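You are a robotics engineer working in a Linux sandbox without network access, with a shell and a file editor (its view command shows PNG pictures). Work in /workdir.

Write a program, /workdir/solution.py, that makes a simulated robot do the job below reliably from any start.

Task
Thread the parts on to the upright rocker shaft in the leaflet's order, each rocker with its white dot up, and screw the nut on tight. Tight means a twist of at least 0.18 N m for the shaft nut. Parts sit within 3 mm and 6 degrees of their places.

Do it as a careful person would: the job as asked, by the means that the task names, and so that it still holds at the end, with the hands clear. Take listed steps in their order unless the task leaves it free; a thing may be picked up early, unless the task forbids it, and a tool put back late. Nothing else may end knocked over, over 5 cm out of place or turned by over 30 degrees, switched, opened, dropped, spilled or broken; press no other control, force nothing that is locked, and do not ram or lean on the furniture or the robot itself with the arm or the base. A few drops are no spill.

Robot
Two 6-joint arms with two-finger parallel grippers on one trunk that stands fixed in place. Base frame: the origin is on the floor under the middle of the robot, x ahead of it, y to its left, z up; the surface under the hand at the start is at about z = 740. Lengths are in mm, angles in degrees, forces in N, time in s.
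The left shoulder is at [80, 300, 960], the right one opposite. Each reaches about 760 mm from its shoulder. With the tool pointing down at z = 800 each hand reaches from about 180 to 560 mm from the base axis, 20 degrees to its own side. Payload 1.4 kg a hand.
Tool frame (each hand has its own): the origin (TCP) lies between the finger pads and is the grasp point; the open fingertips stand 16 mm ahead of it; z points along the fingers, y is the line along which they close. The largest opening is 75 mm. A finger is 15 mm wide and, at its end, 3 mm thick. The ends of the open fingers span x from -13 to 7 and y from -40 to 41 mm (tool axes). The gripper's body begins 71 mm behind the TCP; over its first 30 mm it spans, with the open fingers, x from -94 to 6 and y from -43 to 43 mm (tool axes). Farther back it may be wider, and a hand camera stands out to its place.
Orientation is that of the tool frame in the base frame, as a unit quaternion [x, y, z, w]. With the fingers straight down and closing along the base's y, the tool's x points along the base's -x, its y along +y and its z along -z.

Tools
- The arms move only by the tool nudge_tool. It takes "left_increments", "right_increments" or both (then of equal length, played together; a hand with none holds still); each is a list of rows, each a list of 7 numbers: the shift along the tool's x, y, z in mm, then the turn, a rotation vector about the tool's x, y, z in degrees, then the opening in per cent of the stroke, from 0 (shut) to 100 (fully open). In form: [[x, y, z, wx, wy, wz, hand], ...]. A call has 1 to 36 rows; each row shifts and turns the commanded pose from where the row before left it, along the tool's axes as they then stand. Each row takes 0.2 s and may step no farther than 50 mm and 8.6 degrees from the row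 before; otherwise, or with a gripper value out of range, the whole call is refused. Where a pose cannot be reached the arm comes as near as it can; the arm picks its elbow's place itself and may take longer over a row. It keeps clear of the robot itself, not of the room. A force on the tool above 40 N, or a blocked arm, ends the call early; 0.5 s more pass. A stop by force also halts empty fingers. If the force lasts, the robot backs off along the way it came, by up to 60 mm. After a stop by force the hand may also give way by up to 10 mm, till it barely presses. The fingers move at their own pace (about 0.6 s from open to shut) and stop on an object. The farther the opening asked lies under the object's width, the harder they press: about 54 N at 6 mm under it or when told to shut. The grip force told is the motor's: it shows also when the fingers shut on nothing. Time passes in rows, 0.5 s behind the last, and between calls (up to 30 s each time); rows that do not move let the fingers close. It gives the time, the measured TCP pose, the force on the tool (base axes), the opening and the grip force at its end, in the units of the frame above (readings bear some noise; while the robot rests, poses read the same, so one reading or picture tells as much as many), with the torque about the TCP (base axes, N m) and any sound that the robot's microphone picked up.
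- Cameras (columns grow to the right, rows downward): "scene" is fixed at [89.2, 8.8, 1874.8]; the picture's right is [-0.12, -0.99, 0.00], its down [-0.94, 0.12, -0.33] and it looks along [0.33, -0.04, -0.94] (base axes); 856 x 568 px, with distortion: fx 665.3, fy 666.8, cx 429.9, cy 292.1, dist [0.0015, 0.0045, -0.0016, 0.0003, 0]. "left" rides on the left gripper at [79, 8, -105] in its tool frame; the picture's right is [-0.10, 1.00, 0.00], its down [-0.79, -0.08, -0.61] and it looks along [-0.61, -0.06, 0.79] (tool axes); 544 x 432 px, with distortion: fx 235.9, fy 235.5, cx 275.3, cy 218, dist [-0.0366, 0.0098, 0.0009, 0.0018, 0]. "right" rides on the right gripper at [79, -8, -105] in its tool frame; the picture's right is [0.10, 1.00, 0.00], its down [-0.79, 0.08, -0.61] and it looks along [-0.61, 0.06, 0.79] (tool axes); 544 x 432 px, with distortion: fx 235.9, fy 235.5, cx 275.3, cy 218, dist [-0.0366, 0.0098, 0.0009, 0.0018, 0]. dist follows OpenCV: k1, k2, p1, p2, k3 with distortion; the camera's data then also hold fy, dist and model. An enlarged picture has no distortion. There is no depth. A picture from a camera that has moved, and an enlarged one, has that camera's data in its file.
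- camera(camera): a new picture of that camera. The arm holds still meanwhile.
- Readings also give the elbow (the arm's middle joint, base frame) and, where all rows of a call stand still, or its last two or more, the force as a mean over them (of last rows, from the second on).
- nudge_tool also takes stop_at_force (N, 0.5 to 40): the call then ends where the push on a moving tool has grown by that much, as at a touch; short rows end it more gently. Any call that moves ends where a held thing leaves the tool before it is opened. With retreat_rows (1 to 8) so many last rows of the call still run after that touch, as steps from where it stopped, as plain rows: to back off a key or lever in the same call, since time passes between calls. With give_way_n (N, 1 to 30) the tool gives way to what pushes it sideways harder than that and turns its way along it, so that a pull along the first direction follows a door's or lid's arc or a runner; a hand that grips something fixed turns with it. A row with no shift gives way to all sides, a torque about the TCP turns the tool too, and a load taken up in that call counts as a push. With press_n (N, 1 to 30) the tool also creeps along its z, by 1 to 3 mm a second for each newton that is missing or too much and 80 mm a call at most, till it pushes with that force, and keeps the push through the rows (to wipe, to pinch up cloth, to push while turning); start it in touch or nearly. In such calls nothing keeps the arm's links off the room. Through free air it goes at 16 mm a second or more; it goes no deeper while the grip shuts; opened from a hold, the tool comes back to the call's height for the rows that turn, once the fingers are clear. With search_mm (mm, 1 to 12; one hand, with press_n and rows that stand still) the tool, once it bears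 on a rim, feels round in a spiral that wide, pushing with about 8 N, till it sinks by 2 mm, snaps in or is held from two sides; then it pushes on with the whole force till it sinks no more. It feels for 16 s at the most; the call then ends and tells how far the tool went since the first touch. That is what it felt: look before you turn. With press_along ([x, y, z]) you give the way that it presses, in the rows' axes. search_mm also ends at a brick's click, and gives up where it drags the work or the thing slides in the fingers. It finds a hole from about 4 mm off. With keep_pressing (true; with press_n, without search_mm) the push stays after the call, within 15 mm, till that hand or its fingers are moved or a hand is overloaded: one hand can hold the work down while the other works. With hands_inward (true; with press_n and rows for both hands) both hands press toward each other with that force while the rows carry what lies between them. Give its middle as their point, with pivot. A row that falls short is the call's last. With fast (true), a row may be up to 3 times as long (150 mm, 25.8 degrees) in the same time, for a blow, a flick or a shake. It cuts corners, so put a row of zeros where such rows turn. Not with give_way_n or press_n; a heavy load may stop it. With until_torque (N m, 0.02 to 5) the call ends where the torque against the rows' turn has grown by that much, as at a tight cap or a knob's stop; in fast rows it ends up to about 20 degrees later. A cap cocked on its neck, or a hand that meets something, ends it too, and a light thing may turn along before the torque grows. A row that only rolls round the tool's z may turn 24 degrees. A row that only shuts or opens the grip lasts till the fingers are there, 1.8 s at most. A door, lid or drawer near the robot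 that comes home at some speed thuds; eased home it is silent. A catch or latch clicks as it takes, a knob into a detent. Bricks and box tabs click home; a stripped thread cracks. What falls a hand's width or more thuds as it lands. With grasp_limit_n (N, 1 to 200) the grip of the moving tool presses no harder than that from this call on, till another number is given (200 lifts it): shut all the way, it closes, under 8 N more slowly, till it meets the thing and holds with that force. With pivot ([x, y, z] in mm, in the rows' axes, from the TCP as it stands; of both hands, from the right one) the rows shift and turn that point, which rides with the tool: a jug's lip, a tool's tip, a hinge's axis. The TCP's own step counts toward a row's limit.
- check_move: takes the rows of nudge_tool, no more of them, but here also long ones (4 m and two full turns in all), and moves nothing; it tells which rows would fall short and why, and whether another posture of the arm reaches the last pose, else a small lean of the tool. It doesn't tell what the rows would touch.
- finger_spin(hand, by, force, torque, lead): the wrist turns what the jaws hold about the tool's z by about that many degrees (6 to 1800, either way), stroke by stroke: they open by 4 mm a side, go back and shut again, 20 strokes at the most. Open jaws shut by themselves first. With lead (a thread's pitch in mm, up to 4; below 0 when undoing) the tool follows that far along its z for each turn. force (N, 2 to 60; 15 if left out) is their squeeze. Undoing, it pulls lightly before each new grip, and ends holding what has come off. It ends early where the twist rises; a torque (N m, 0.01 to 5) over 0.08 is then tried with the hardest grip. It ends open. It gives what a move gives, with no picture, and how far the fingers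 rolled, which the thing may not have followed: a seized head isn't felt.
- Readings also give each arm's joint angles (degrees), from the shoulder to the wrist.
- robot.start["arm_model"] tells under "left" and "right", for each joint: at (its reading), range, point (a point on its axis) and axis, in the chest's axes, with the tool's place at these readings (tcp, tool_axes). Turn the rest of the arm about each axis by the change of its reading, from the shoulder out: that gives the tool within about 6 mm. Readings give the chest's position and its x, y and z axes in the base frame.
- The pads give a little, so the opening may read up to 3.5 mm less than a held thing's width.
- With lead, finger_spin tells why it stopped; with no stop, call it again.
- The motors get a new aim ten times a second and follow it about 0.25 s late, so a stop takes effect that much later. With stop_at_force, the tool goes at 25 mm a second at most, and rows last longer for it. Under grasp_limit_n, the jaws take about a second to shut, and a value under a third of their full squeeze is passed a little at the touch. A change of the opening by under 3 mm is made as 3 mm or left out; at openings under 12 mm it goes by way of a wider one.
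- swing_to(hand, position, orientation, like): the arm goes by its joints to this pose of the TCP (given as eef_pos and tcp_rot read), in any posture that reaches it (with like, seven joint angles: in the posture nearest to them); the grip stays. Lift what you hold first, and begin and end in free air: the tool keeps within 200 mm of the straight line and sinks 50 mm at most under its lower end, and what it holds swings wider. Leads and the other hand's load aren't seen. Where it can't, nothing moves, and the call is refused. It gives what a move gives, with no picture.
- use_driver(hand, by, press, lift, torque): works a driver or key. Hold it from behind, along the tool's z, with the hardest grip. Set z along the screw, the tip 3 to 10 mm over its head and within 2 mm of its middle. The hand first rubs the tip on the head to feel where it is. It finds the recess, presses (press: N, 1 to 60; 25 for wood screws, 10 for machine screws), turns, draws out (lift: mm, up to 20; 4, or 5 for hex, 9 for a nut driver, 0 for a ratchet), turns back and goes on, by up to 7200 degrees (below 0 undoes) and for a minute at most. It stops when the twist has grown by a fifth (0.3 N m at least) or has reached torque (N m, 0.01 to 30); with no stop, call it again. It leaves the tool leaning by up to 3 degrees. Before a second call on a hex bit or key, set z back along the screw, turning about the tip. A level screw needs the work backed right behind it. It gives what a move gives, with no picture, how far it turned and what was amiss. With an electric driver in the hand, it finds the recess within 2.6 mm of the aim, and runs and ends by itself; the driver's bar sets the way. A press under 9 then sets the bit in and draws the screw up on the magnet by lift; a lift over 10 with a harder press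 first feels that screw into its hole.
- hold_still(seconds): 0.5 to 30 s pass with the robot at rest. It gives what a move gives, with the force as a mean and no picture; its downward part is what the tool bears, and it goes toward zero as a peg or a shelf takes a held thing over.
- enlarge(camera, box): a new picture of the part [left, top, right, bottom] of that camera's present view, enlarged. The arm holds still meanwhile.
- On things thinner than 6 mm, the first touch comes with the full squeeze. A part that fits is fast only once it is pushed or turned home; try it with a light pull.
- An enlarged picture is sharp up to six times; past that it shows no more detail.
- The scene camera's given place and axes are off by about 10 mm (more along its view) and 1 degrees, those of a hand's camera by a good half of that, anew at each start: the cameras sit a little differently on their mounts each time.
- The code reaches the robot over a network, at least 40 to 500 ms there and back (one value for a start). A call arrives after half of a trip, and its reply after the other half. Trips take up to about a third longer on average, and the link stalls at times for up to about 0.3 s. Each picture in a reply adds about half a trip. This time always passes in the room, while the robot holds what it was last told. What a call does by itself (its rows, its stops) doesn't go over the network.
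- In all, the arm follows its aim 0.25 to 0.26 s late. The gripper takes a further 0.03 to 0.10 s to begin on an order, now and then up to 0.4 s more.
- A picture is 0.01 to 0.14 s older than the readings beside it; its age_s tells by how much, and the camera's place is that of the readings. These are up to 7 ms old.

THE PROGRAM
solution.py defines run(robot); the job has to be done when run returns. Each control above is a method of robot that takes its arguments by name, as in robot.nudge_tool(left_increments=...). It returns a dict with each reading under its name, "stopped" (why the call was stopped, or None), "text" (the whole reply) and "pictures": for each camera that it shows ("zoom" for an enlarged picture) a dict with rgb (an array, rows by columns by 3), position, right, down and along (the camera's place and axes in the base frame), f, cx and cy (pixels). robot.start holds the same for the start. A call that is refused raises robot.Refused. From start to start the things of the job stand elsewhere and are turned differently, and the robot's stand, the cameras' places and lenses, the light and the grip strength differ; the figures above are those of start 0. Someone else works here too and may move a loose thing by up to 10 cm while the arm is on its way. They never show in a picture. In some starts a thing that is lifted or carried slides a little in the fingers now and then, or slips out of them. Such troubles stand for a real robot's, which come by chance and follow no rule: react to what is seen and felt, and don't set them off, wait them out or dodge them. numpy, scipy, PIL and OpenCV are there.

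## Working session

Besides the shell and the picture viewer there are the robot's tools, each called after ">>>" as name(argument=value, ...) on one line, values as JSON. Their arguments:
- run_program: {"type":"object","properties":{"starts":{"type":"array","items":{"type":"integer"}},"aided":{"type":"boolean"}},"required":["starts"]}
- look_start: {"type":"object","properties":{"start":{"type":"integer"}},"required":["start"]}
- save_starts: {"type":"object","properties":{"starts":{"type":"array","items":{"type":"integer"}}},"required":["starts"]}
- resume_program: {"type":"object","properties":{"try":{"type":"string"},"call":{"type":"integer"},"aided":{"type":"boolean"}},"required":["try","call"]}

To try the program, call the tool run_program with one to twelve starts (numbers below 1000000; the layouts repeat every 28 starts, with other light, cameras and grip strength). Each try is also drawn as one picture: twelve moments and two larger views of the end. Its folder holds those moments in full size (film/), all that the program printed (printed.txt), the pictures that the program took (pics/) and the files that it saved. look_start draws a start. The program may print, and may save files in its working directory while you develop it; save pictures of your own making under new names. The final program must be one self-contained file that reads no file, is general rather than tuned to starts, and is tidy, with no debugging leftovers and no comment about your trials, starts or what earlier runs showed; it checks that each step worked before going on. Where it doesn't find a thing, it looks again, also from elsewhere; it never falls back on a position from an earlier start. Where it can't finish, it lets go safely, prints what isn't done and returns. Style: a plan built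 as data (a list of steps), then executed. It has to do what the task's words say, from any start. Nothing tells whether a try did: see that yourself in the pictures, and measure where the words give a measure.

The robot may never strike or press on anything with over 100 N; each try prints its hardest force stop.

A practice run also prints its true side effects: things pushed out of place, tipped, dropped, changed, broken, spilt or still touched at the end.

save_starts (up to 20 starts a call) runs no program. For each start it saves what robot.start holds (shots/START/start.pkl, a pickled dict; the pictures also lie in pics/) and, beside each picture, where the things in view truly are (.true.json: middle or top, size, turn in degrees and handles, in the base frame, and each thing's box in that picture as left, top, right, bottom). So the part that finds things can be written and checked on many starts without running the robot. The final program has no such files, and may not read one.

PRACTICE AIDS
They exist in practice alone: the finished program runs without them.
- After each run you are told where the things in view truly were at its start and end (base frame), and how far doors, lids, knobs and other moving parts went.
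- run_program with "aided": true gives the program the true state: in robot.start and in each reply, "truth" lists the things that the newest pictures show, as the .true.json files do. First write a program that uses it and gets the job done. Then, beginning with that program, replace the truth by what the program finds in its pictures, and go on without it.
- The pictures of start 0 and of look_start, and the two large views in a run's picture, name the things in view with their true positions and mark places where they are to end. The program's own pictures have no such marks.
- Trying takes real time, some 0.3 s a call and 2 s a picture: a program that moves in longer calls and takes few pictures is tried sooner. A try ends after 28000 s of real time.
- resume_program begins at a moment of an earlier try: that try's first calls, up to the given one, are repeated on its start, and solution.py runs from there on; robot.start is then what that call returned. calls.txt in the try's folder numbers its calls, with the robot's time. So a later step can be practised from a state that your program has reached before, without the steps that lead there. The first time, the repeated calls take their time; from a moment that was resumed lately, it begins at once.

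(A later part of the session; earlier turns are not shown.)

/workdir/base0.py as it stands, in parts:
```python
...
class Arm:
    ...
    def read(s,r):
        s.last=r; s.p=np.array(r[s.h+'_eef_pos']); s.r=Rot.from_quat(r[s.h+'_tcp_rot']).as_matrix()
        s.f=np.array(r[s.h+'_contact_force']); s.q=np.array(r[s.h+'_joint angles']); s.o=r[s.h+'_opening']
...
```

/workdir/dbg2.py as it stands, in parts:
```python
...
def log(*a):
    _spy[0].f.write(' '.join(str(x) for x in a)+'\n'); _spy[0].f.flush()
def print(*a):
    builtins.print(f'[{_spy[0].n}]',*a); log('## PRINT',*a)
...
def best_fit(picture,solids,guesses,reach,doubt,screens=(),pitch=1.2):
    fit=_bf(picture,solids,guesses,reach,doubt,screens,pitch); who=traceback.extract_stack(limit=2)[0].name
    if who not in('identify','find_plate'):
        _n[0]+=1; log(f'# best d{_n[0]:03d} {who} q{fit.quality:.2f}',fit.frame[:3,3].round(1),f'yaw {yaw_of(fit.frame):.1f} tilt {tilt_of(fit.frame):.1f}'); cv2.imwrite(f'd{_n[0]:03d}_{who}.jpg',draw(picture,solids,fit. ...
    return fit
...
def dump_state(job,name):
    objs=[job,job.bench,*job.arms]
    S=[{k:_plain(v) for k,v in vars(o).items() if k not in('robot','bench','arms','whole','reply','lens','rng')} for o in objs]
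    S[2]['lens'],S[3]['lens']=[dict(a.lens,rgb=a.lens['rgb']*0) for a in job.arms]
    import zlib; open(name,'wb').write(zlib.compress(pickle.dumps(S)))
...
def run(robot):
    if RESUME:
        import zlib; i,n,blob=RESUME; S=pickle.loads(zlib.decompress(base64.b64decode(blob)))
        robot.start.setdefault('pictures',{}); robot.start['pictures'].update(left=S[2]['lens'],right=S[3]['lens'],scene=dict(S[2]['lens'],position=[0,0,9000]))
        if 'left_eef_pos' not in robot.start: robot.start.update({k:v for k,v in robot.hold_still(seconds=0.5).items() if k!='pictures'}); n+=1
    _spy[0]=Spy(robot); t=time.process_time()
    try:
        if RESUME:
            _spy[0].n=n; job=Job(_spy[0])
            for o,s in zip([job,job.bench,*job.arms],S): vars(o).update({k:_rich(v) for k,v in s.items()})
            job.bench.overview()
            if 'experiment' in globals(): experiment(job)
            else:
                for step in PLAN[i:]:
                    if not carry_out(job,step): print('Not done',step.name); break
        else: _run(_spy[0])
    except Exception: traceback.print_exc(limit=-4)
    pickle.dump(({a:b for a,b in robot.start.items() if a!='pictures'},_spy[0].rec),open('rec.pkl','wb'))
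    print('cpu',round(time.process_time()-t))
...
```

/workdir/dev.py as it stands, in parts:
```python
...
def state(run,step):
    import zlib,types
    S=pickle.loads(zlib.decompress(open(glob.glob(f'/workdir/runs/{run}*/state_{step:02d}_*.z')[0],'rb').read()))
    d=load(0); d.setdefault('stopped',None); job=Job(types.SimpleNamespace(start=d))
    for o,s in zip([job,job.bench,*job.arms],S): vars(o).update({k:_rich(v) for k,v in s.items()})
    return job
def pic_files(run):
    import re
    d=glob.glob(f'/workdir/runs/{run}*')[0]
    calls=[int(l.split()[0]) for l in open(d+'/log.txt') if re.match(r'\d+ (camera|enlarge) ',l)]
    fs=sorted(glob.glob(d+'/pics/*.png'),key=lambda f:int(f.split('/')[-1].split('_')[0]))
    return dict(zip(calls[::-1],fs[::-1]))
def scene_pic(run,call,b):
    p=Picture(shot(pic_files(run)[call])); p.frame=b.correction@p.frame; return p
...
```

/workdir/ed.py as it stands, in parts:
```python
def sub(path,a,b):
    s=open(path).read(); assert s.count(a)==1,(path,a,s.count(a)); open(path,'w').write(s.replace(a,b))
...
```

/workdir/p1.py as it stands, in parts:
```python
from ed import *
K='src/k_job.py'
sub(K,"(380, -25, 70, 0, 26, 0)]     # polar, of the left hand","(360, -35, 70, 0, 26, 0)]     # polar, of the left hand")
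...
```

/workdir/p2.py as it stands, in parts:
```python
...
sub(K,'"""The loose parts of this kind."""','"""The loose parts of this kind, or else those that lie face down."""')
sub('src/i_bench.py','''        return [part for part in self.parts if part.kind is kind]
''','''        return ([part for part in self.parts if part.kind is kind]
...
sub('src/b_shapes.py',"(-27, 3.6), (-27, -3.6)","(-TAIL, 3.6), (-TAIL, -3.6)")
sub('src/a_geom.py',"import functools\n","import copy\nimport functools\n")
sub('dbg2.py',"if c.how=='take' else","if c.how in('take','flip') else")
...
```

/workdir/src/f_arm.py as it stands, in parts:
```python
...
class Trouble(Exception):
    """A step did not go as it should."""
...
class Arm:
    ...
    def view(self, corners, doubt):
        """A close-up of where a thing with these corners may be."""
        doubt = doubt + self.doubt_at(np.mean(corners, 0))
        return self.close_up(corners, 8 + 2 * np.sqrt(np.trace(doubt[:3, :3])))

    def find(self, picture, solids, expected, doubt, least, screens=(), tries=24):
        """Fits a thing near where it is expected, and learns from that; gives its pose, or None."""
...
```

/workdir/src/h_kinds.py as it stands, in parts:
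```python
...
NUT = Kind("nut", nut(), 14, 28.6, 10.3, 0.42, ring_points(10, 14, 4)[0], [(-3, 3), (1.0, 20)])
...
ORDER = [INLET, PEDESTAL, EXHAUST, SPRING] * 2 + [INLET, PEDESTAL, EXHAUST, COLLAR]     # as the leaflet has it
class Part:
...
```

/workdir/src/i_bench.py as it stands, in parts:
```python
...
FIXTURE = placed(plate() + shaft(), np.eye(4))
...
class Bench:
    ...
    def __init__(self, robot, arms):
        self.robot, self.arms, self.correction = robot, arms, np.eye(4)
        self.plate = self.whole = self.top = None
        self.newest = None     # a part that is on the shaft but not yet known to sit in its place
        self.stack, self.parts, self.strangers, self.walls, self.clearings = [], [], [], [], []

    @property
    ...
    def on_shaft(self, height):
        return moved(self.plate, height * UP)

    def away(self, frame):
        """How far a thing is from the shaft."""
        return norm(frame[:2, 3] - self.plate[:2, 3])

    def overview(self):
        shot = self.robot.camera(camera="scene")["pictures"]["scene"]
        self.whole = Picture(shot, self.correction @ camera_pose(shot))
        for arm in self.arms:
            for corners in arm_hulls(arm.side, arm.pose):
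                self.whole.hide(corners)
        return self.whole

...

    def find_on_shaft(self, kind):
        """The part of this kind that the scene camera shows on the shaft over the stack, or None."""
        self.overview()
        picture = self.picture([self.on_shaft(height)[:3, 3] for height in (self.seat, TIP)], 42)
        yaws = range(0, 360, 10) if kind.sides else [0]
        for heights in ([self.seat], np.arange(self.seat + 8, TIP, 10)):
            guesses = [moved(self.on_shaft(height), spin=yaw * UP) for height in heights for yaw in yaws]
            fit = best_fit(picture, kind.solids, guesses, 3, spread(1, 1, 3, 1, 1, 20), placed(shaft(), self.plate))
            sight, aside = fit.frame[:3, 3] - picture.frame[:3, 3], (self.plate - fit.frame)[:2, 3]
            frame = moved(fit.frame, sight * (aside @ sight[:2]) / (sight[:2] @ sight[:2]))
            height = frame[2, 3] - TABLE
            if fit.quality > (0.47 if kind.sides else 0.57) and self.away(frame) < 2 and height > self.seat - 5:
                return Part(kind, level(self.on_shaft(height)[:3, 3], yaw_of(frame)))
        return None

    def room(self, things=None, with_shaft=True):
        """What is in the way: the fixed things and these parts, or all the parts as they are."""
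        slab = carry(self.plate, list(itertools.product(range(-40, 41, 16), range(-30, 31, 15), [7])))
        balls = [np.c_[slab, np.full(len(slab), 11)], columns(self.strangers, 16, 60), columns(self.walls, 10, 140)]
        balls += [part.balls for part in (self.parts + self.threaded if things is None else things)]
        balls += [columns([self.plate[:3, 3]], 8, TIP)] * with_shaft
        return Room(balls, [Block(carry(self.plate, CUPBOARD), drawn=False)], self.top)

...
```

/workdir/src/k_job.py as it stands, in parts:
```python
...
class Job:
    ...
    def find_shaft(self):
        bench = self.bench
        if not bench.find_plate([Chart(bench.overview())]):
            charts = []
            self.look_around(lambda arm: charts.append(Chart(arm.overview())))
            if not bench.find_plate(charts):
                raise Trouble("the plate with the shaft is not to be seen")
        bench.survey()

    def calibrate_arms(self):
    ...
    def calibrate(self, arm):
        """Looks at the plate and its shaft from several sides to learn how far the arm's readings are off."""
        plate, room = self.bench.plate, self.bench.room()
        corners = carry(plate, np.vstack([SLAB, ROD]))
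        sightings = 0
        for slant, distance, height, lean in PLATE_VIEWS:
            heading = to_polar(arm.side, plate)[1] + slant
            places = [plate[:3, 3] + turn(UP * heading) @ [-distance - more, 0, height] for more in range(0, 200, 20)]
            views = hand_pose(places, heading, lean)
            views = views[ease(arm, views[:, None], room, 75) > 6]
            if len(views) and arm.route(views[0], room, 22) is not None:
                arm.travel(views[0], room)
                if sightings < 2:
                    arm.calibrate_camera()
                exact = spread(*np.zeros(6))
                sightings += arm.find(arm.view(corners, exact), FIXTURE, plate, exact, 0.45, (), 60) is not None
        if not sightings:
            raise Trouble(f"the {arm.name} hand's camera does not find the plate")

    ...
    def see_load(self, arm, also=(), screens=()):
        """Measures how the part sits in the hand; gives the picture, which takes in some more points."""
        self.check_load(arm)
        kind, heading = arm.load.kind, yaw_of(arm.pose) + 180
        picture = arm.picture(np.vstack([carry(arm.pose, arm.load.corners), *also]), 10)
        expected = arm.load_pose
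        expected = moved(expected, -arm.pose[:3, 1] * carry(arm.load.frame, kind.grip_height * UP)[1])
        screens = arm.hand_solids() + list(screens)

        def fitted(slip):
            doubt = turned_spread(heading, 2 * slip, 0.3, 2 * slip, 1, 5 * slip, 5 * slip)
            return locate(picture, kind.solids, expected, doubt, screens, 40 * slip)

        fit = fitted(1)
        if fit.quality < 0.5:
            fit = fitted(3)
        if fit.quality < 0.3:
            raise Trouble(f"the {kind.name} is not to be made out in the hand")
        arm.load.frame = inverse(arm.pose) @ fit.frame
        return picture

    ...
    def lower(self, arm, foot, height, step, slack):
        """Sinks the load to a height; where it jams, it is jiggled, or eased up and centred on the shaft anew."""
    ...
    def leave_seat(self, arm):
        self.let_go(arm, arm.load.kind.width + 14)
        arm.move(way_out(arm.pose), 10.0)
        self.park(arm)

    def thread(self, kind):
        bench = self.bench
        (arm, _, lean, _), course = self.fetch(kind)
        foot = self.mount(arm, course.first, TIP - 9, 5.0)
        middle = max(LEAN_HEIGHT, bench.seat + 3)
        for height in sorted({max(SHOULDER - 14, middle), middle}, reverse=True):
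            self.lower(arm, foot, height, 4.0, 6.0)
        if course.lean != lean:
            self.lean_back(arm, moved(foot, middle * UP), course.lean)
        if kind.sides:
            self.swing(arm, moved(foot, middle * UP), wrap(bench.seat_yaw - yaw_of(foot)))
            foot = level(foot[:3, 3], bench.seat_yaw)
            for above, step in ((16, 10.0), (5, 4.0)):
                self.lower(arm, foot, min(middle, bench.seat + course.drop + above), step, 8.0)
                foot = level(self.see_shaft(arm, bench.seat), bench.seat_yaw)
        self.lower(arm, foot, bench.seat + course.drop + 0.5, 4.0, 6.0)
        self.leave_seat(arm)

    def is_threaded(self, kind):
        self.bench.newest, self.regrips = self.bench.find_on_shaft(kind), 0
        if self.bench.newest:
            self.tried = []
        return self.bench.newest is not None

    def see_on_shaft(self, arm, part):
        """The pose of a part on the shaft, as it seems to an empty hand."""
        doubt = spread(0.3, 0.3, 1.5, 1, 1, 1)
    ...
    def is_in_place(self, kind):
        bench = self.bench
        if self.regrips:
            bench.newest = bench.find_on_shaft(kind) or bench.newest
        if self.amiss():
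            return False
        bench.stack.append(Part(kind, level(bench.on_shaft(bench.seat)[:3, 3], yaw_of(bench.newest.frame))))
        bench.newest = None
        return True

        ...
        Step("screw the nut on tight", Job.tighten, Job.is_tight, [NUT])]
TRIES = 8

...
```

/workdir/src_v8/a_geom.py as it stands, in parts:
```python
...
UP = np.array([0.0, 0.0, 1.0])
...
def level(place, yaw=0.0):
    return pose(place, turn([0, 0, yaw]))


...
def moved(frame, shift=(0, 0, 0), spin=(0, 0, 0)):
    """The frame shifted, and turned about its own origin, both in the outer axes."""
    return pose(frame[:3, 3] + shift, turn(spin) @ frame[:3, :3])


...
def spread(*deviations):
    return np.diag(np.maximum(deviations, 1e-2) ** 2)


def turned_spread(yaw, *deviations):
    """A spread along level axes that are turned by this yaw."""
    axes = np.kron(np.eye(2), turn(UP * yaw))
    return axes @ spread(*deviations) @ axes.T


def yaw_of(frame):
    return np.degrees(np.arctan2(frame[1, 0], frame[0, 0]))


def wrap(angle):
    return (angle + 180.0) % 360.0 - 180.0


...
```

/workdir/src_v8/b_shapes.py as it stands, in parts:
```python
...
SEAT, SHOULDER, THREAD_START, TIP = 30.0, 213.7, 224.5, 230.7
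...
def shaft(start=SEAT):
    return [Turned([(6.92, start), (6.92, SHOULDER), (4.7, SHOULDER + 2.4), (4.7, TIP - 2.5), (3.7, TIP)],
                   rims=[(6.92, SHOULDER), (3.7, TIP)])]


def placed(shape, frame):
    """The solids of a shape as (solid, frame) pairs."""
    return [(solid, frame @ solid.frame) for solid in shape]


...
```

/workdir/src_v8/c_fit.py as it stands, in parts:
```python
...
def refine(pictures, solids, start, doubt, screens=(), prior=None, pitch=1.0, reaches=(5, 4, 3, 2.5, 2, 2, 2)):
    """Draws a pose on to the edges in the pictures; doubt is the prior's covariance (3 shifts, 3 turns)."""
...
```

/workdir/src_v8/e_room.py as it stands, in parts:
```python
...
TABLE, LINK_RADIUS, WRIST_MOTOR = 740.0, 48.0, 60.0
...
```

View /workdir/view/a.png

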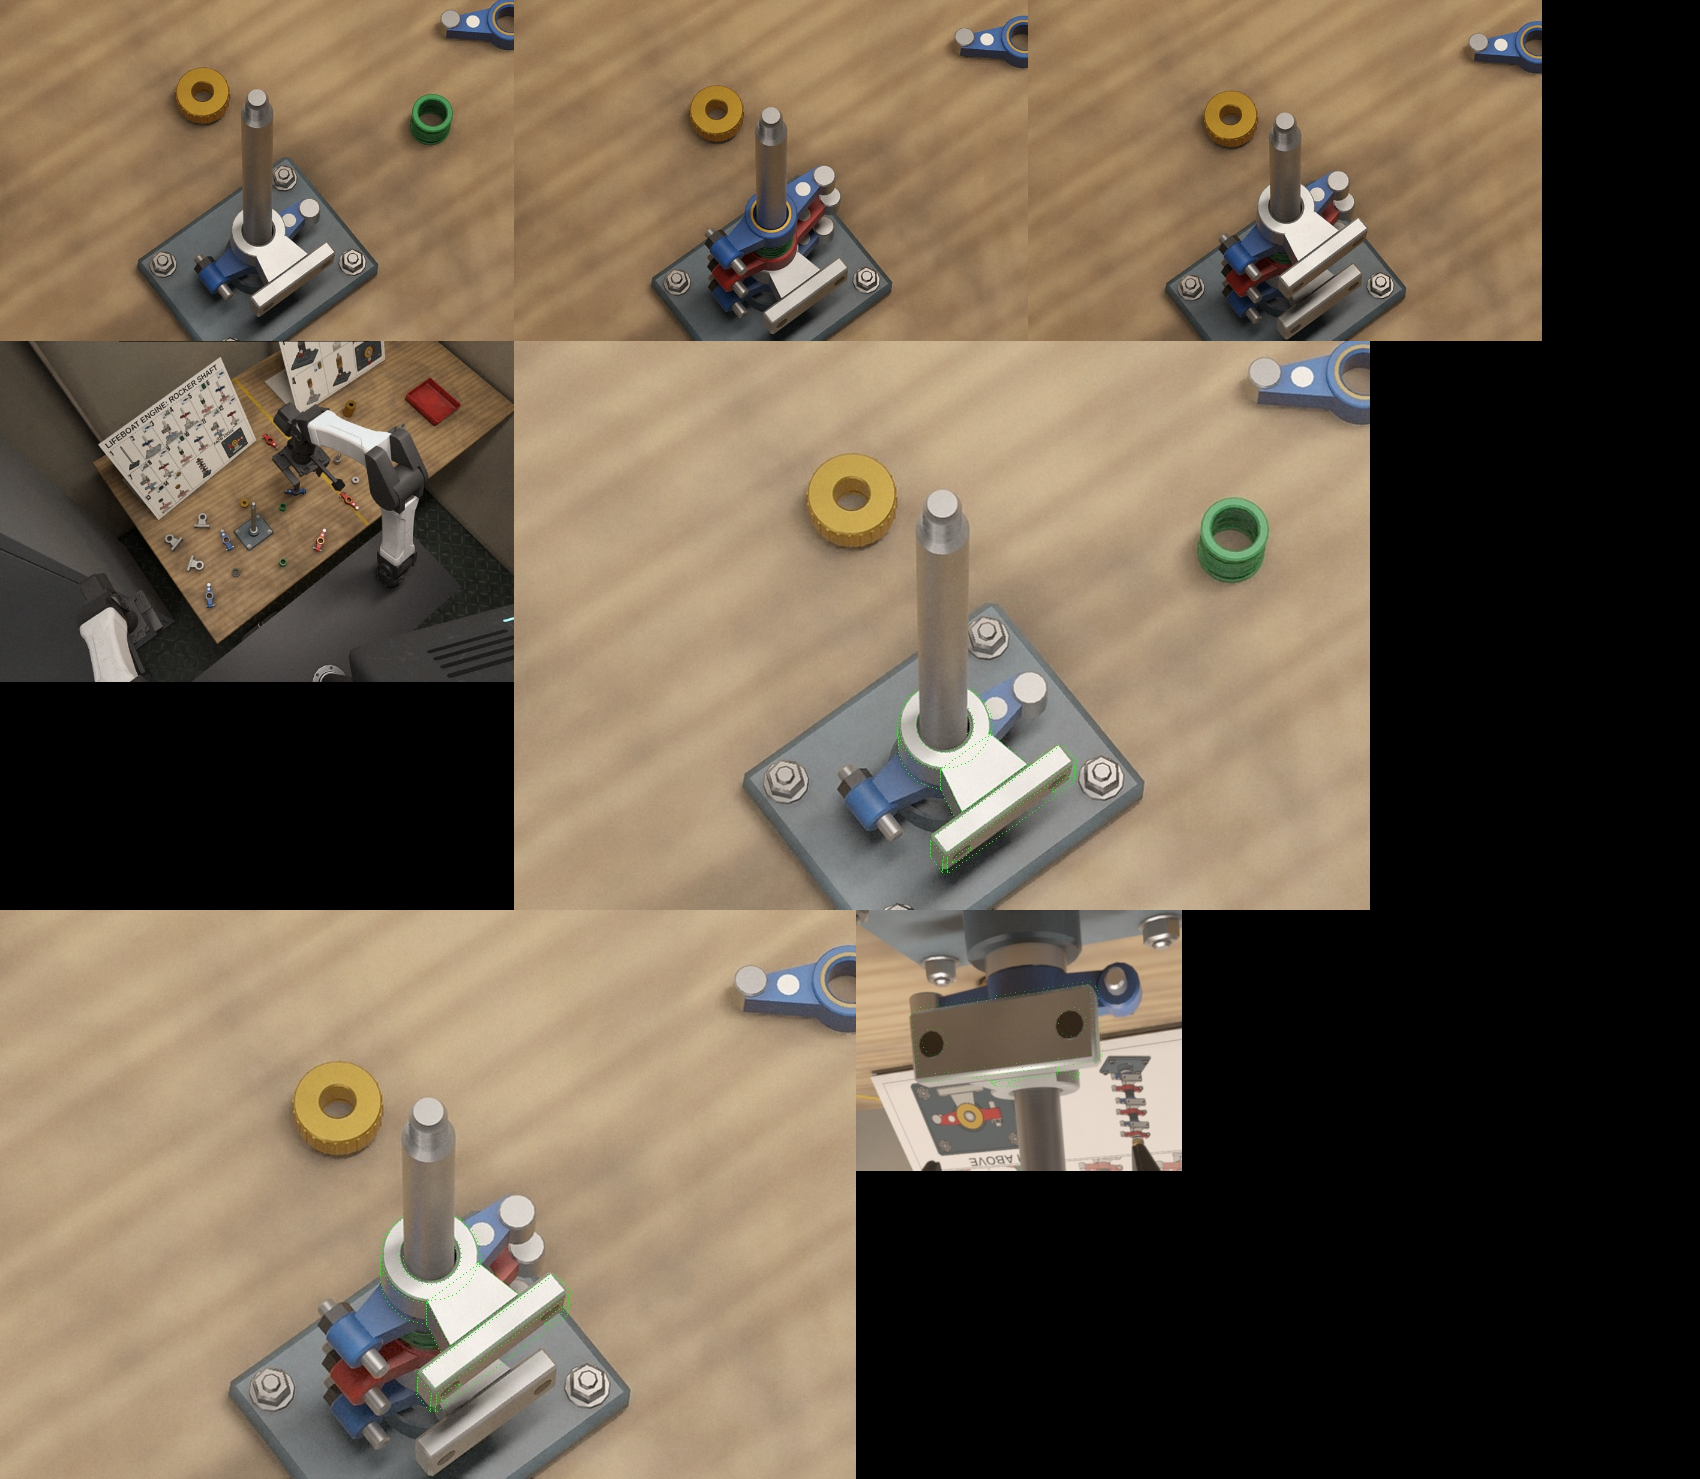

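```bash
cd /workdir && cat > t96.py <<'EOF'
from dev import *
import re,ast
from multiprocessing import Pool
def one(d):
    run=d.split('/')[1]; pf=pic_files(run); b=state(run,5).bench; out=[]; last=None; prev=None; n=0; cur=None
    for l in open(d+'/log.txt'):
        m=re.match(r"(\d+) enlarge .*scene",l)
        if m: last=int(m[1])
        m=re.match(r'## STEP (\d+)',l)
        if m and int(m[1])>=5 and int(m[1])%2==1: n=(int(m[1])-5)//2; prev=cur
        if l.startswith('## stack'):
            cur=last; kind=(ORDER+[NUT])[n]; T=ast.literal_eval(l.split('truth ')[1])
            if prev is None or (run.endswith('513') and last>300): continue
            seat=SEAT+sum(k.height for k in ORDER[:n]); p=scene_pic(run,cur,b); q=scene_pic(run,prev,b); r=[run[-3:],n,kind.name[:4]]
            if abs(T[-1][1]-(TABLE+seat+kind.height/2))>3: continue
            scr=placed(shaft(),b.plate)
            for tl in(1,3):
                g=[moved(b.on_shaft(seat),spin=y*UP) for y in (range(0,360,10) if kind.sides else [0])]
                fit=best_fit(p,kind.solids,g,3,spread(1,1,3,tl,tl,20),scr)
                sight, aside = fit.frame[:3, 3] - p.frame[:3, 3], (b.plate - fit.frame)[:2, 3]
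                fr = moved(fit.frame, sight * (aside @ sight[:2]) / (sight[:2] @ sight[:2]))
                bq=refine([q],kind.solids,fit.frame,spread(*np.zeros(6)),scr,reaches=[2]).quality
                r+=[fit.quality,bq,fr[2,3]-TABLE-seat,wrap(yaw_of(fr)-yaw_of(b.plate)-T[-1][2]+(-135 if run.endswith('527') else -90)) if kind.sides else 0,b.away(fr)]
            out.append(r)
    return out
R=sum(Pool(4).map(one,sorted(glob.glob('runs/073*'))),[])
for k in sorted({r[2] for r in R}):
    A=np.array([r[3:] for r in R if r[2]==k])
    for o in(0,5):
        B=A[:,o:o+5]; print(k,len(B),'tilt',1+2*(o>0),'q min/med',B[:,0].min().round(2),np.median(B[:,0]).round(2),'before max',B[:,1].max().round(2),'gain min',(B[:,0]-B[:,1]).min().round(2),'dz',B[:,2].min().round(1),B[:,2].max().round(1),'yaw',B[:,3].mean().round(1),B[:,3].std().round(2),abs(B[:,3]).max().round(1),'away',B[:,4].max().round(1))
EOF
nproc; python3 t96.py
```

```text
2
blue 19 tilt 1 q min/med 0.59 0.76 before max 0.26 gain min 0.37 dz -1.2 2.9 yaw -0.2 0.49 1.9 away 0.7
blue 19 tilt 3 q min/med 0.57 0.76 before max 0.25 gain min 0.36 dz -1.3 2.6 yaw -0.2 0.49 1.9 away 0.7
coll 9 tilt 1 q min/med 0.79 0.88 before max 0.5 gain min 0.32 dz -0.9 0.7 yaw 0.0 0.0 0.0 away 0.6
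coll 9 tilt 3 q min/med 0.8 0.86 before max 0.48 gain min 0.34 dz -1.4 0.8 yaw 0.0 0.0 0.0 away 0.6
nut 9 tilt 1 q min/med 0.74 0.87 before max 0.35 gain min 0.38 dz -0.2 0.1 yaw 0.0 0.0 0.0 away 0.2
nut 9 tilt 3 q min/med 0.74 0.87 before max 0.38 gain min 0.35 dz -0.6 0.1 yaw 0.0 0.0 0.0 away 0.3
pede 30 tilt 1 q min/med 0.4 0.73 before max 0.23 gain min 0.19 dz -1.3 2.4 yaw -0.2 0.67 2.0 away 0.6
pede 30 tilt 3 q min/med 0.46 0.73 before max 0.24 gain min 0.26 dz -1.5 3.4 yaw -0.2 0.68 2.0 away 0.6
red  31 tilt 1 q min/med 0.58 0.8 before max 0.26 gain min 0.42 dz -1.2 3.2 yaw -0.2 0.36 1.4 away 0.6
red  31 tilt 3 q min/med 0.55 0.8 before max 0.27 gain min 0.37 dz -1.2 3.4 yaw -0.2 0.38 1.5 away 0.6
spri 19 tilt 1 q min/med 0.83 0.9 before max 0.44 gain min 0.44 dz -1.0 2.5 yaw 0.0 0.0 0.0 away 0.4
spri 19 tilt 3 q min/med 0.84 0.89 before max 0.45 gain min 0.45 dz -1.0 2.7 yaw 0.0 0.0 0.0 away 0.4
```

```bash
cd /workdir && awk '/at call/{s=$0} /choice|PRINT|lump/{print}' runs/073_start517/log.txt | awk '/held thing/,0' | head -24 | cut -c1-150; echo; grep -E "choice|PRINT|see_on_bench" runs/073_start519/log.txt | grep -B3 -A2 "otherwise" | cut -c1-140; echo; grep -B7 "made out in the hand" runs/073_start515/log.txt | cut -c1-170
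```

```text
## PRINT thread on a red exhaust rocker: the right hand was stopped: stopped in row 5 (right hand): the held thing left the tool; the commanded pose i
## lump [346. -60.] ('nut', array([345., -61.]), -1, 0)
## lump [436. -82.] ('red exhaust rocker FALLEN9', array([437., -82.]), -125, 0)
## lump [ 352. -280.] None
## lump [ 554. -360.] None
## lump [624. -80.] ('collar', array([626., -81.]), 2, 0)
## lump [ 542. -278.] None
## lump [ 444. -280.] None
## choice lay red exhaust rocker [437. -82.] -125 left (8, 30, 8) m1.7 (array([386., 264.]), 30) cpu5.0
## lump [386. 266.] ('red exhaust rocker FALLEN9', array([385., 264.]), 29, 0)
## choice roll red exhaust rocker [385. 264.] 29 left (0, -24, 0) m6.3 (15.0, 0.0, 0.0, 0.0, 0.0) cpu0.0
## lump [426. 276.] ('red exhaust rocker FALLEN9', array([426., 275.]), 21, 0)
## choice roll red exhaust rocker [426. 275.] 21 left (0, -24, 0) m2.9 (15.0, 0.0, 0.0, 0.0, 0.0) cpu5.1
## lump [474. 286.] ('red exhaust rocker FALLEN9', array([474., 285.]), 18, 0)
## choice lay red exhaust rocker [474. 285.] 18 left (0, 30, 0) m1.7 (array([292., 142.]), -90) cpu5.1
## lump [290. 144.] ('red exhaust rocker FALLEN9', array([291., 142.]), -91, 0)
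## choice roll red exhaust rocker [291. 142.] -91 left (0, -24, 0) m6.3 (15.0, 0.0, 0.0, 0.0, 0.0) cpu0.0
## lump [292. 152.] ('red exhaust rocker', array([292., 151.]), 89, 0)
## choice lay red exhaust rocker [292. 151.] 89 right (0, 30, 0) m4.9 (array([522., -28.]), 0) cpu4.5
## PRINT thread on a red exhaust rocker: no good hold on a red exhaust rocker was found
## lump [346. -60.] ('nut', array([345., -61.]), -6, 0)
## lump [524. -26.] ('red exhaust rocker', array([524., -27.]), 0, 0)
## lump [ 352. -280.] None
## lump [ 554. -360.] None

# fit d131 see_on_bench q0.75 d [0.4 0.  0.6 0.1 0.  0.1] 
## choice lay pedestal [639. -82.] 14 left (-66, 50, 24) m1.1 (array([364.,  70.]), 30) cpu4.2
# fit d141 see_on_bench q0.55 d [10.9 -2.   2.4 -0.  -0.2 -0.1] 
## PRINT thread on a pedestal: the pedestal lies otherwise than it did
## choice lay pedestal [639. -82.] 14 left (-66, 50, 24) m0.5 (array([364.,  70.]), 30) cpu4.2
# fit d153 see_on_bench q0.79 d [ 8.5 -0.4  1.   0.  -0.1  0.1] 
# fit d154 see_on_bench q0.50 d [ 6.8  3.9  2.1  0.1 -0.3  0.5] 
## PRINT thread on a pedestal: the pedestal lies otherwise than it did
## choice push pedestal [639. -82.] 14 left (315, 50, 0) m0.4 [-65.  62.  17.] cpu5.3
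# fit d166 see_on_bench q0.82 d [ 4.1 -0.7 -0.4  0.   0.1  0.1] 
--
## choice lay pedestal [631. -74.] 20 left (-82, 50, 8) m1.2 (array([364.,  70.]), 30) cpu4.3
# fit d171 see_on_bench q0.83 d [ 7.  -1.6  0.4  0.  -0.  -0.1] 
# fit d172 see_on_bench q0.56 d [ 5.8  2.7  1.2  0.1 -0.1  0.3] 
## PRINT thread on a pedestal: the pedestal lies otherwise than it did
## choice lay pedestal [631. -74.] 20 left (-82, 50, 8) m0.5 (array([364.,  70.]), 30) cpu4.0
# fit d183 see_on_bench q0.79 d [ 9.  -1.3  0.7  0.  -0.1  0. ] 
## PRINT thread on a pedestal: the pedestal lies otherwise than it did
## choice lay pedestal [631. -74.] 20 left (-66, 50, 24) m0.5 (array([ 358., -224.]), 0) cpu5.1
# fit d193 see_on_bench q0.64 d [-1.1 -1.9 -1.  -0.1  0.1  0.1] 

435 t1067.1 right rows6 g0 {} pos[404.5, -121.9, 925.6] o24.4 gf14.8 F[-3.9, 2.2, -1.1] T[-0.06, 0.01, -0.04] heard=None stop=None
   > swing miss [-0.   1.   1.3  0.6 -0.3  0.3] free 20
436 t1068.2 right rows2 g0 {} pos[404.8, -121.9, 926.0] o24.4 gf15.2 F[-1.0, 0.2, -0.7] T[-0.05, -0.01, -0.02] heard=None stop=None
   > sink miss [-0.3  1.   0.9  0.4 -0.3  0.3] free 20
437 enlarge {'camera': 'right', 'box': [157, 54, 406, 252]}
# fit d162 fitted q0.46 d [-0.1 -0.7 -2.1  1.8 -0.2  3.6] 
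# fit d163 fitted q0.30 d [ 0.   0.5 -0.4 -0.6 -0.3 -0.9] 
## PRINT thread on a blue inlet rocker: the blue inlet rocker is not to be made out in the hand
```

```bash
cd /workdir && cat > /tmp/e.py <<'EOF'
import sys,re; sys.path.insert(0,'/workdir')
from ed import sub
s=open('src/i_bench.py').read()
a=s.index('    def find_on_shaft'); b=s.index('    def room(self')
s=s[:a]+'''    def look_at_shaft(self):
        self.overview()
        return self.picture([self.on_shaft(height)[:3, 3] for height in (self.seat, TIP)], 42)

    def find_on_shaft(self, kind):
        """The part of this kind that the scene camera shows over the stack and did not show before, or None."""
        picture, screens = self.look_at_shaft(), placed(shaft(), self.plate)
        yaws = range(0, 360, 10) if kind.sides else [0]
        for heights in ([self.seat], np.arange(self.seat + 8, TIP, 10)):
            guesses = [moved(self.on_shaft(height), spin=yaw * UP) for height in heights for yaw in yaws]
            fit = best_fit(picture, kind.solids, guesses, 3, spread(1, 1, 3, 2, 2, 20), screens)
            before = refine([self.earlier], kind.solids, fit.frame, EXACT, screens, reaches=[2])
            sight, aside = fit.frame[:3, 3] - picture.frame[:3, 3], (self.plate - fit.frame)[:2, 3]
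            frame = moved(fit.frame, sight * (aside @ sight[:2]) / (sight[:2] @ sight[:2]))
            height = frame[2, 3] - TABLE
            if fit.quality > max(0.35, before.quality + 0.15) and self.away(frame) < 2 and height > self.seat - 5:
                return Part(kind, level(self.on_shaft(height)[:3, 3], yaw_of(frame)))
        return None

    def seated(self, kind, yaw):
        return Part(kind, level(self.on_shaft(self.seat)[:3, 3], yaw))

    def stack_newest(self):
        self.stack.append(self.seated(self.newest.kind, yaw_of(self.newest.frame)))
        self.newest, self.earlier = None, self.look_at_shaft()

'''+s[b:]
s=s.replace('''        self.newest = None     # a part that is on the shaft but not yet known to sit in its place
''','''        self.newest = None      # a part that is on the shaft but not yet known to sit in its place
        self.earlier = None     # a picture of the shaft without that part
''')
open('src/i_bench.py','w').write(s)
sub('src/a_geom.py','''def turned_spread(''','''EXACT = spread(0, 0, 0, 0, 0, 0)


def turned_spread(''')
sub('src/k_job.py','''                exact = spread(*np.zeros(6))
                sightings += arm.find(arm.view(corners, exact), FIXTURE, plate, exact, 0.45, (), 60) is not None''','''                sightings += arm.find(arm.view(corners, EXACT), FIXTURE, plate, EXACT, 0.45, (), 60) is not None''')
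sub('src/k_job.py','''                raise Trouble("the plate with the shaft is not to be seen")
''','''                raise Trouble("the plate with the shaft is not to be seen")
        bench.earlier = bench.look_at_shaft()
''')
sub('src/k_job.py','''        bench.stack.append(Part(kind, level(bench.on_shaft(bench.seat)[:3, 3], yaw_of(bench.newest.frame))))
        bench.newest = None
''','''        bench.stack_newest()
''')
sub('src/k_job.py','''        self.lower(arm, foot, bench.seat + course.drop + 0.5, 4.0, 6.0)
        self.leave_seat(arm)

    def is_threaded(self, kind):
        self.bench.newest, self.regrips = self.bench.find_on_shaft(kind), 0
        if self.bench.newest:
            self.tried = []
        return self.bench.newest is not None
''','''        self.lower(arm, foot, bench.seat + course.drop + 0.5, 4.0, 6.0)
        bench.newest = bench.seated(kind, bench.seat_yaw)
        self.leave_seat(arm)

    def is_threaded(self, kind):
        bench = self.bench
        bench.newest = bench.find_on_shaft(kind) or bench.newest
        if bench.newest:
            self.tried, self.regrips = [], 0
        return bench.newest is not None
''')
sub('src/k_job.py','''            fit = fitted(3)
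''','''            fit = max(fit, fitted(3), key=lambda either: either.quality)
''')
sub('src/k_job.py','TRIES = 8','TRIES = 12')
sub('dbg2.py',"'whole','reply'","'whole','earlier','reply'")
sub('dbg2.py',"            job.bench.overview()\n","            job.bench.earlier=job.bench.look_at_shaft()\n")
EOF
python3 /tmp/e.py && ./build.sh; n=$(awk '/^[0-9]+ /{n=$1} /choice roll/{print n}' runs/073_start517/log.txt); echo $n; for k in $n; do ./lg.sh 073_start517 $((k+6)) $((k+18)) | grep -E "g0|roll|g6" | sed -E 's/ T\[[^]]*\]//' | cut -c1-130 | tail -8; echo; done
```

```text
504 520 554
514 t1317.9 left rows1 g0 {N2} o24.8 gf5.9 F[-2.5 0.9 1.1]
515 t1322.5 left rows18 g0 o24.8 gf4.7 F[0.6 1.1 0.7] > roll miss [-16.7 0.3 -12.3 0 4.2 -1.2] free 8
516 t1323.9 left rows1 g63 o46.9 gf0.2 F[0.8 -1.0 0.4]
517 t1326.8 left rows10 g63 o46.9 gf0.2 F[1.6 0.8 -2.4] > roll miss [-0.7 0.2 -1.5 0.1 0.3 0.2] free 10
518 t1332.0 left rows21 g63 o46.9 gf0.1 F[0.7 -2.3 -2.8] > park miss [0 -0.3 1.2 0.5 0.1 -0.1] free 13
## choice roll red exhaust rocker [426 275] 21 left (0 -24 0) m2.9 (15.0 0.0 0.0 0.0 0.0) cpu5.1
521 t1345.4 left rows1 g64 {N200} o46.9 gf0.1 F[0.5 -2.3 -2.4]
522 t1351.5 left rows25 g64 o46.9 gf0.2 F[-4.9 -0.3 0.8] > come_down miss [-1.3 -0 0 -0 0 -0.3] free 7

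529 t1365.6 left rows22 g0 o23.8 gf50.6 F[-0.2 0.2 1.3] > roll miss [4.5 0.4 2.7 0 -0.8 -0.4] free 16
530 t1367.2 left rows1 g0 {N2} o24.8 gf5.2 F[-0.1 -0.3 0.9]
531 t1371.5 left rows17 g0 o24.8 gf5.8 F[0.7 0.4 0.6] > roll miss [-19.9 0 -16.3 0.1 5.2 -0.9] free 12
532 t1372.9 left rows1 g63 o46.9 gf0.0 F[0.6 -0.1 0.2]
533 t1375.9 left rows10 g63 o46.9 gf0.1 F[0.4 0.1 -2.2] > roll miss [-0.8 -0.9 -2.2 -0.1 0.3 0.1] free 10
534 t1381.0 left rows21 g63 o46.9 gf0.0 F[1.4 -2.2 -3.1] > park miss [-0.7 -0.2 2 0.4 0.3 0 ] free 13
537 t1394.5 left rows1 g64 {N200} o46.9 gf0.1 F[-0.4 -2.6 -1.8]
538 t1400.1 left rows23 g64 o46.9 gf0.1 F[-2.0 0.5 0.9] > come_down miss [-1.3 0.3 -1.5 0.1 0.1 -0.1] free 22

563 t1458.5 left rows7 g0 o23.8 gf50.4 F[-0.4 0.2 -2.7] > pick miss [-1 1.1 2 0.1 0 -0.2] free 28
564 t1463.5 left rows20 g0 o23.8 gf50.3 F[-0.9 -0.8 0.6] > roll miss [1 -2.1 1.2 -0.6 0.2 -0.1] free 9
565 t1464.6 left rows1 g0 {N2} o24.8 gf5.2 F[-2.3 -1.6 -1.6]
566 t1469.3 left rows19 g0 o24.8 gf4.9 F[-1.8 -0.4 -2.7] > roll miss [-0.4 0.2 -0.3 0.2 -0 0.1] free 9
567 t1470.6 left rows1 g63 o46.9 gf0.1 F[0.2 0.4 -3.4]
568 t1473.5 left rows10 g63 o46.9 gf0.0 F[-0.1 -0.8 -0.7] > roll miss [-0.7 -0.6 0.2 0.2 -0.1 0.1] free 16
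569 t1481.6 left rows36 g63 o46.9 gf0.0 F[-0.6 1.1 -0.2]
570 t1483.5 left rows5 g63 o46.9 gf0.0 F[0.5 -1.7 -2.5] > park miss [-1.1 0 1.1 0.4 0.1 0.3] free 14
```

```bash
cd /workdir && ls && cat build.sh && wc -l src/*.py solution.py && awk 'length>120{print FILENAME": "FNR}' src/*.py
```

```text
C2.pkl
W.pkl
__pycache__
base0.py
body.pkl
build.sh
dbg.py
dbg2.py
dev.py
dots.pkl
ed.py
exp.py
exp_back.py
exp_drop.py
exp_edge.py
exp_flip.py
exp_foot.py
exp_jam.py
exp_nut.py
exp_nut2.py
exp_one.py
exp_pile.py
exp_spr.py
exp_thread.py
exp_tight.py
exp_trace.py
foot.pkl
fr.pkl
id1.pkl
id2.pkl
kin0.py
kin_12.pkl
kin_14.pkl
kin_2.pkl
kinres.pkl
lg.sh
lib0.py
meas.py
meas2.py
mk.py
mont.py
o1.txt
o2.txt
o24.txt
p1.py
p2.py
p3.py
pics
r_new.pkl
r_old.pkl
resume.sh
routes.pkl
runs
shots
solution.py
src
src_v1
src_v2
src_v3
src_v4
src_v5
src_v6
src_v7
src_v8
st1.py
st2.py
start0
t1.py
t10.py
t11.py
t12.py
t13.py
t14.py
t15.py
t16.py
t17.py
t18.py
t19.py
t2.py
t20.py
t21.py
t22.py
t23.py
t24.py
t25.py
t26.py
t27.py
t3.py
t30.py
t31.py
t4.py
t40.py
t41.py
t42.py
t43.py
t44.py
t45.py
t46.py
t5.py
t50.py
t51.py
t52.py
t53.py
t6.py
t60.py
t61.py
t62.py
t63.py
t64.py
t65.py
t66.py
t67.py
t7.py
t70.py
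t71.py
t72.py
t73.py
t74.py
t75.py
t76.py
t77.py
t78.py
t79.py
t8.py
t80.py
t81.py
t82.py
t83.py
t84.py
t85.py
t86.py
t87.py
t9.py
t90.py
t91.py
t92.py
t93.py
t94.py
t95.py
t96.py
tune.py
view
wr.sh
#!/bin/bash
cd /workdir; if [ "$1" = exp ]; then cat src/[a-y]_*.py dbg.py exp.py > solution.py; elif [ "$1" = dbg ]; then cat src/[a-y]_*.py dbg.py dbg2.py > solution.py; else cat src/[a-y]_*.py > solution.py; fi; python3 -m py_compile solution.py
    85 src/a_geom.py
   160 src/b_shapes.py
   180 src/c_fit.py
    67 src/d_reach.py
   147 src/e_room.py
   309 src/f_arm.py
    98 src/g_chart.py
   136 src/h_kinds.py
   181 src/i_bench.py
   246 src/j_plan.py
   527 src/k_job.py
  2136 solution.py
  4272 total
```

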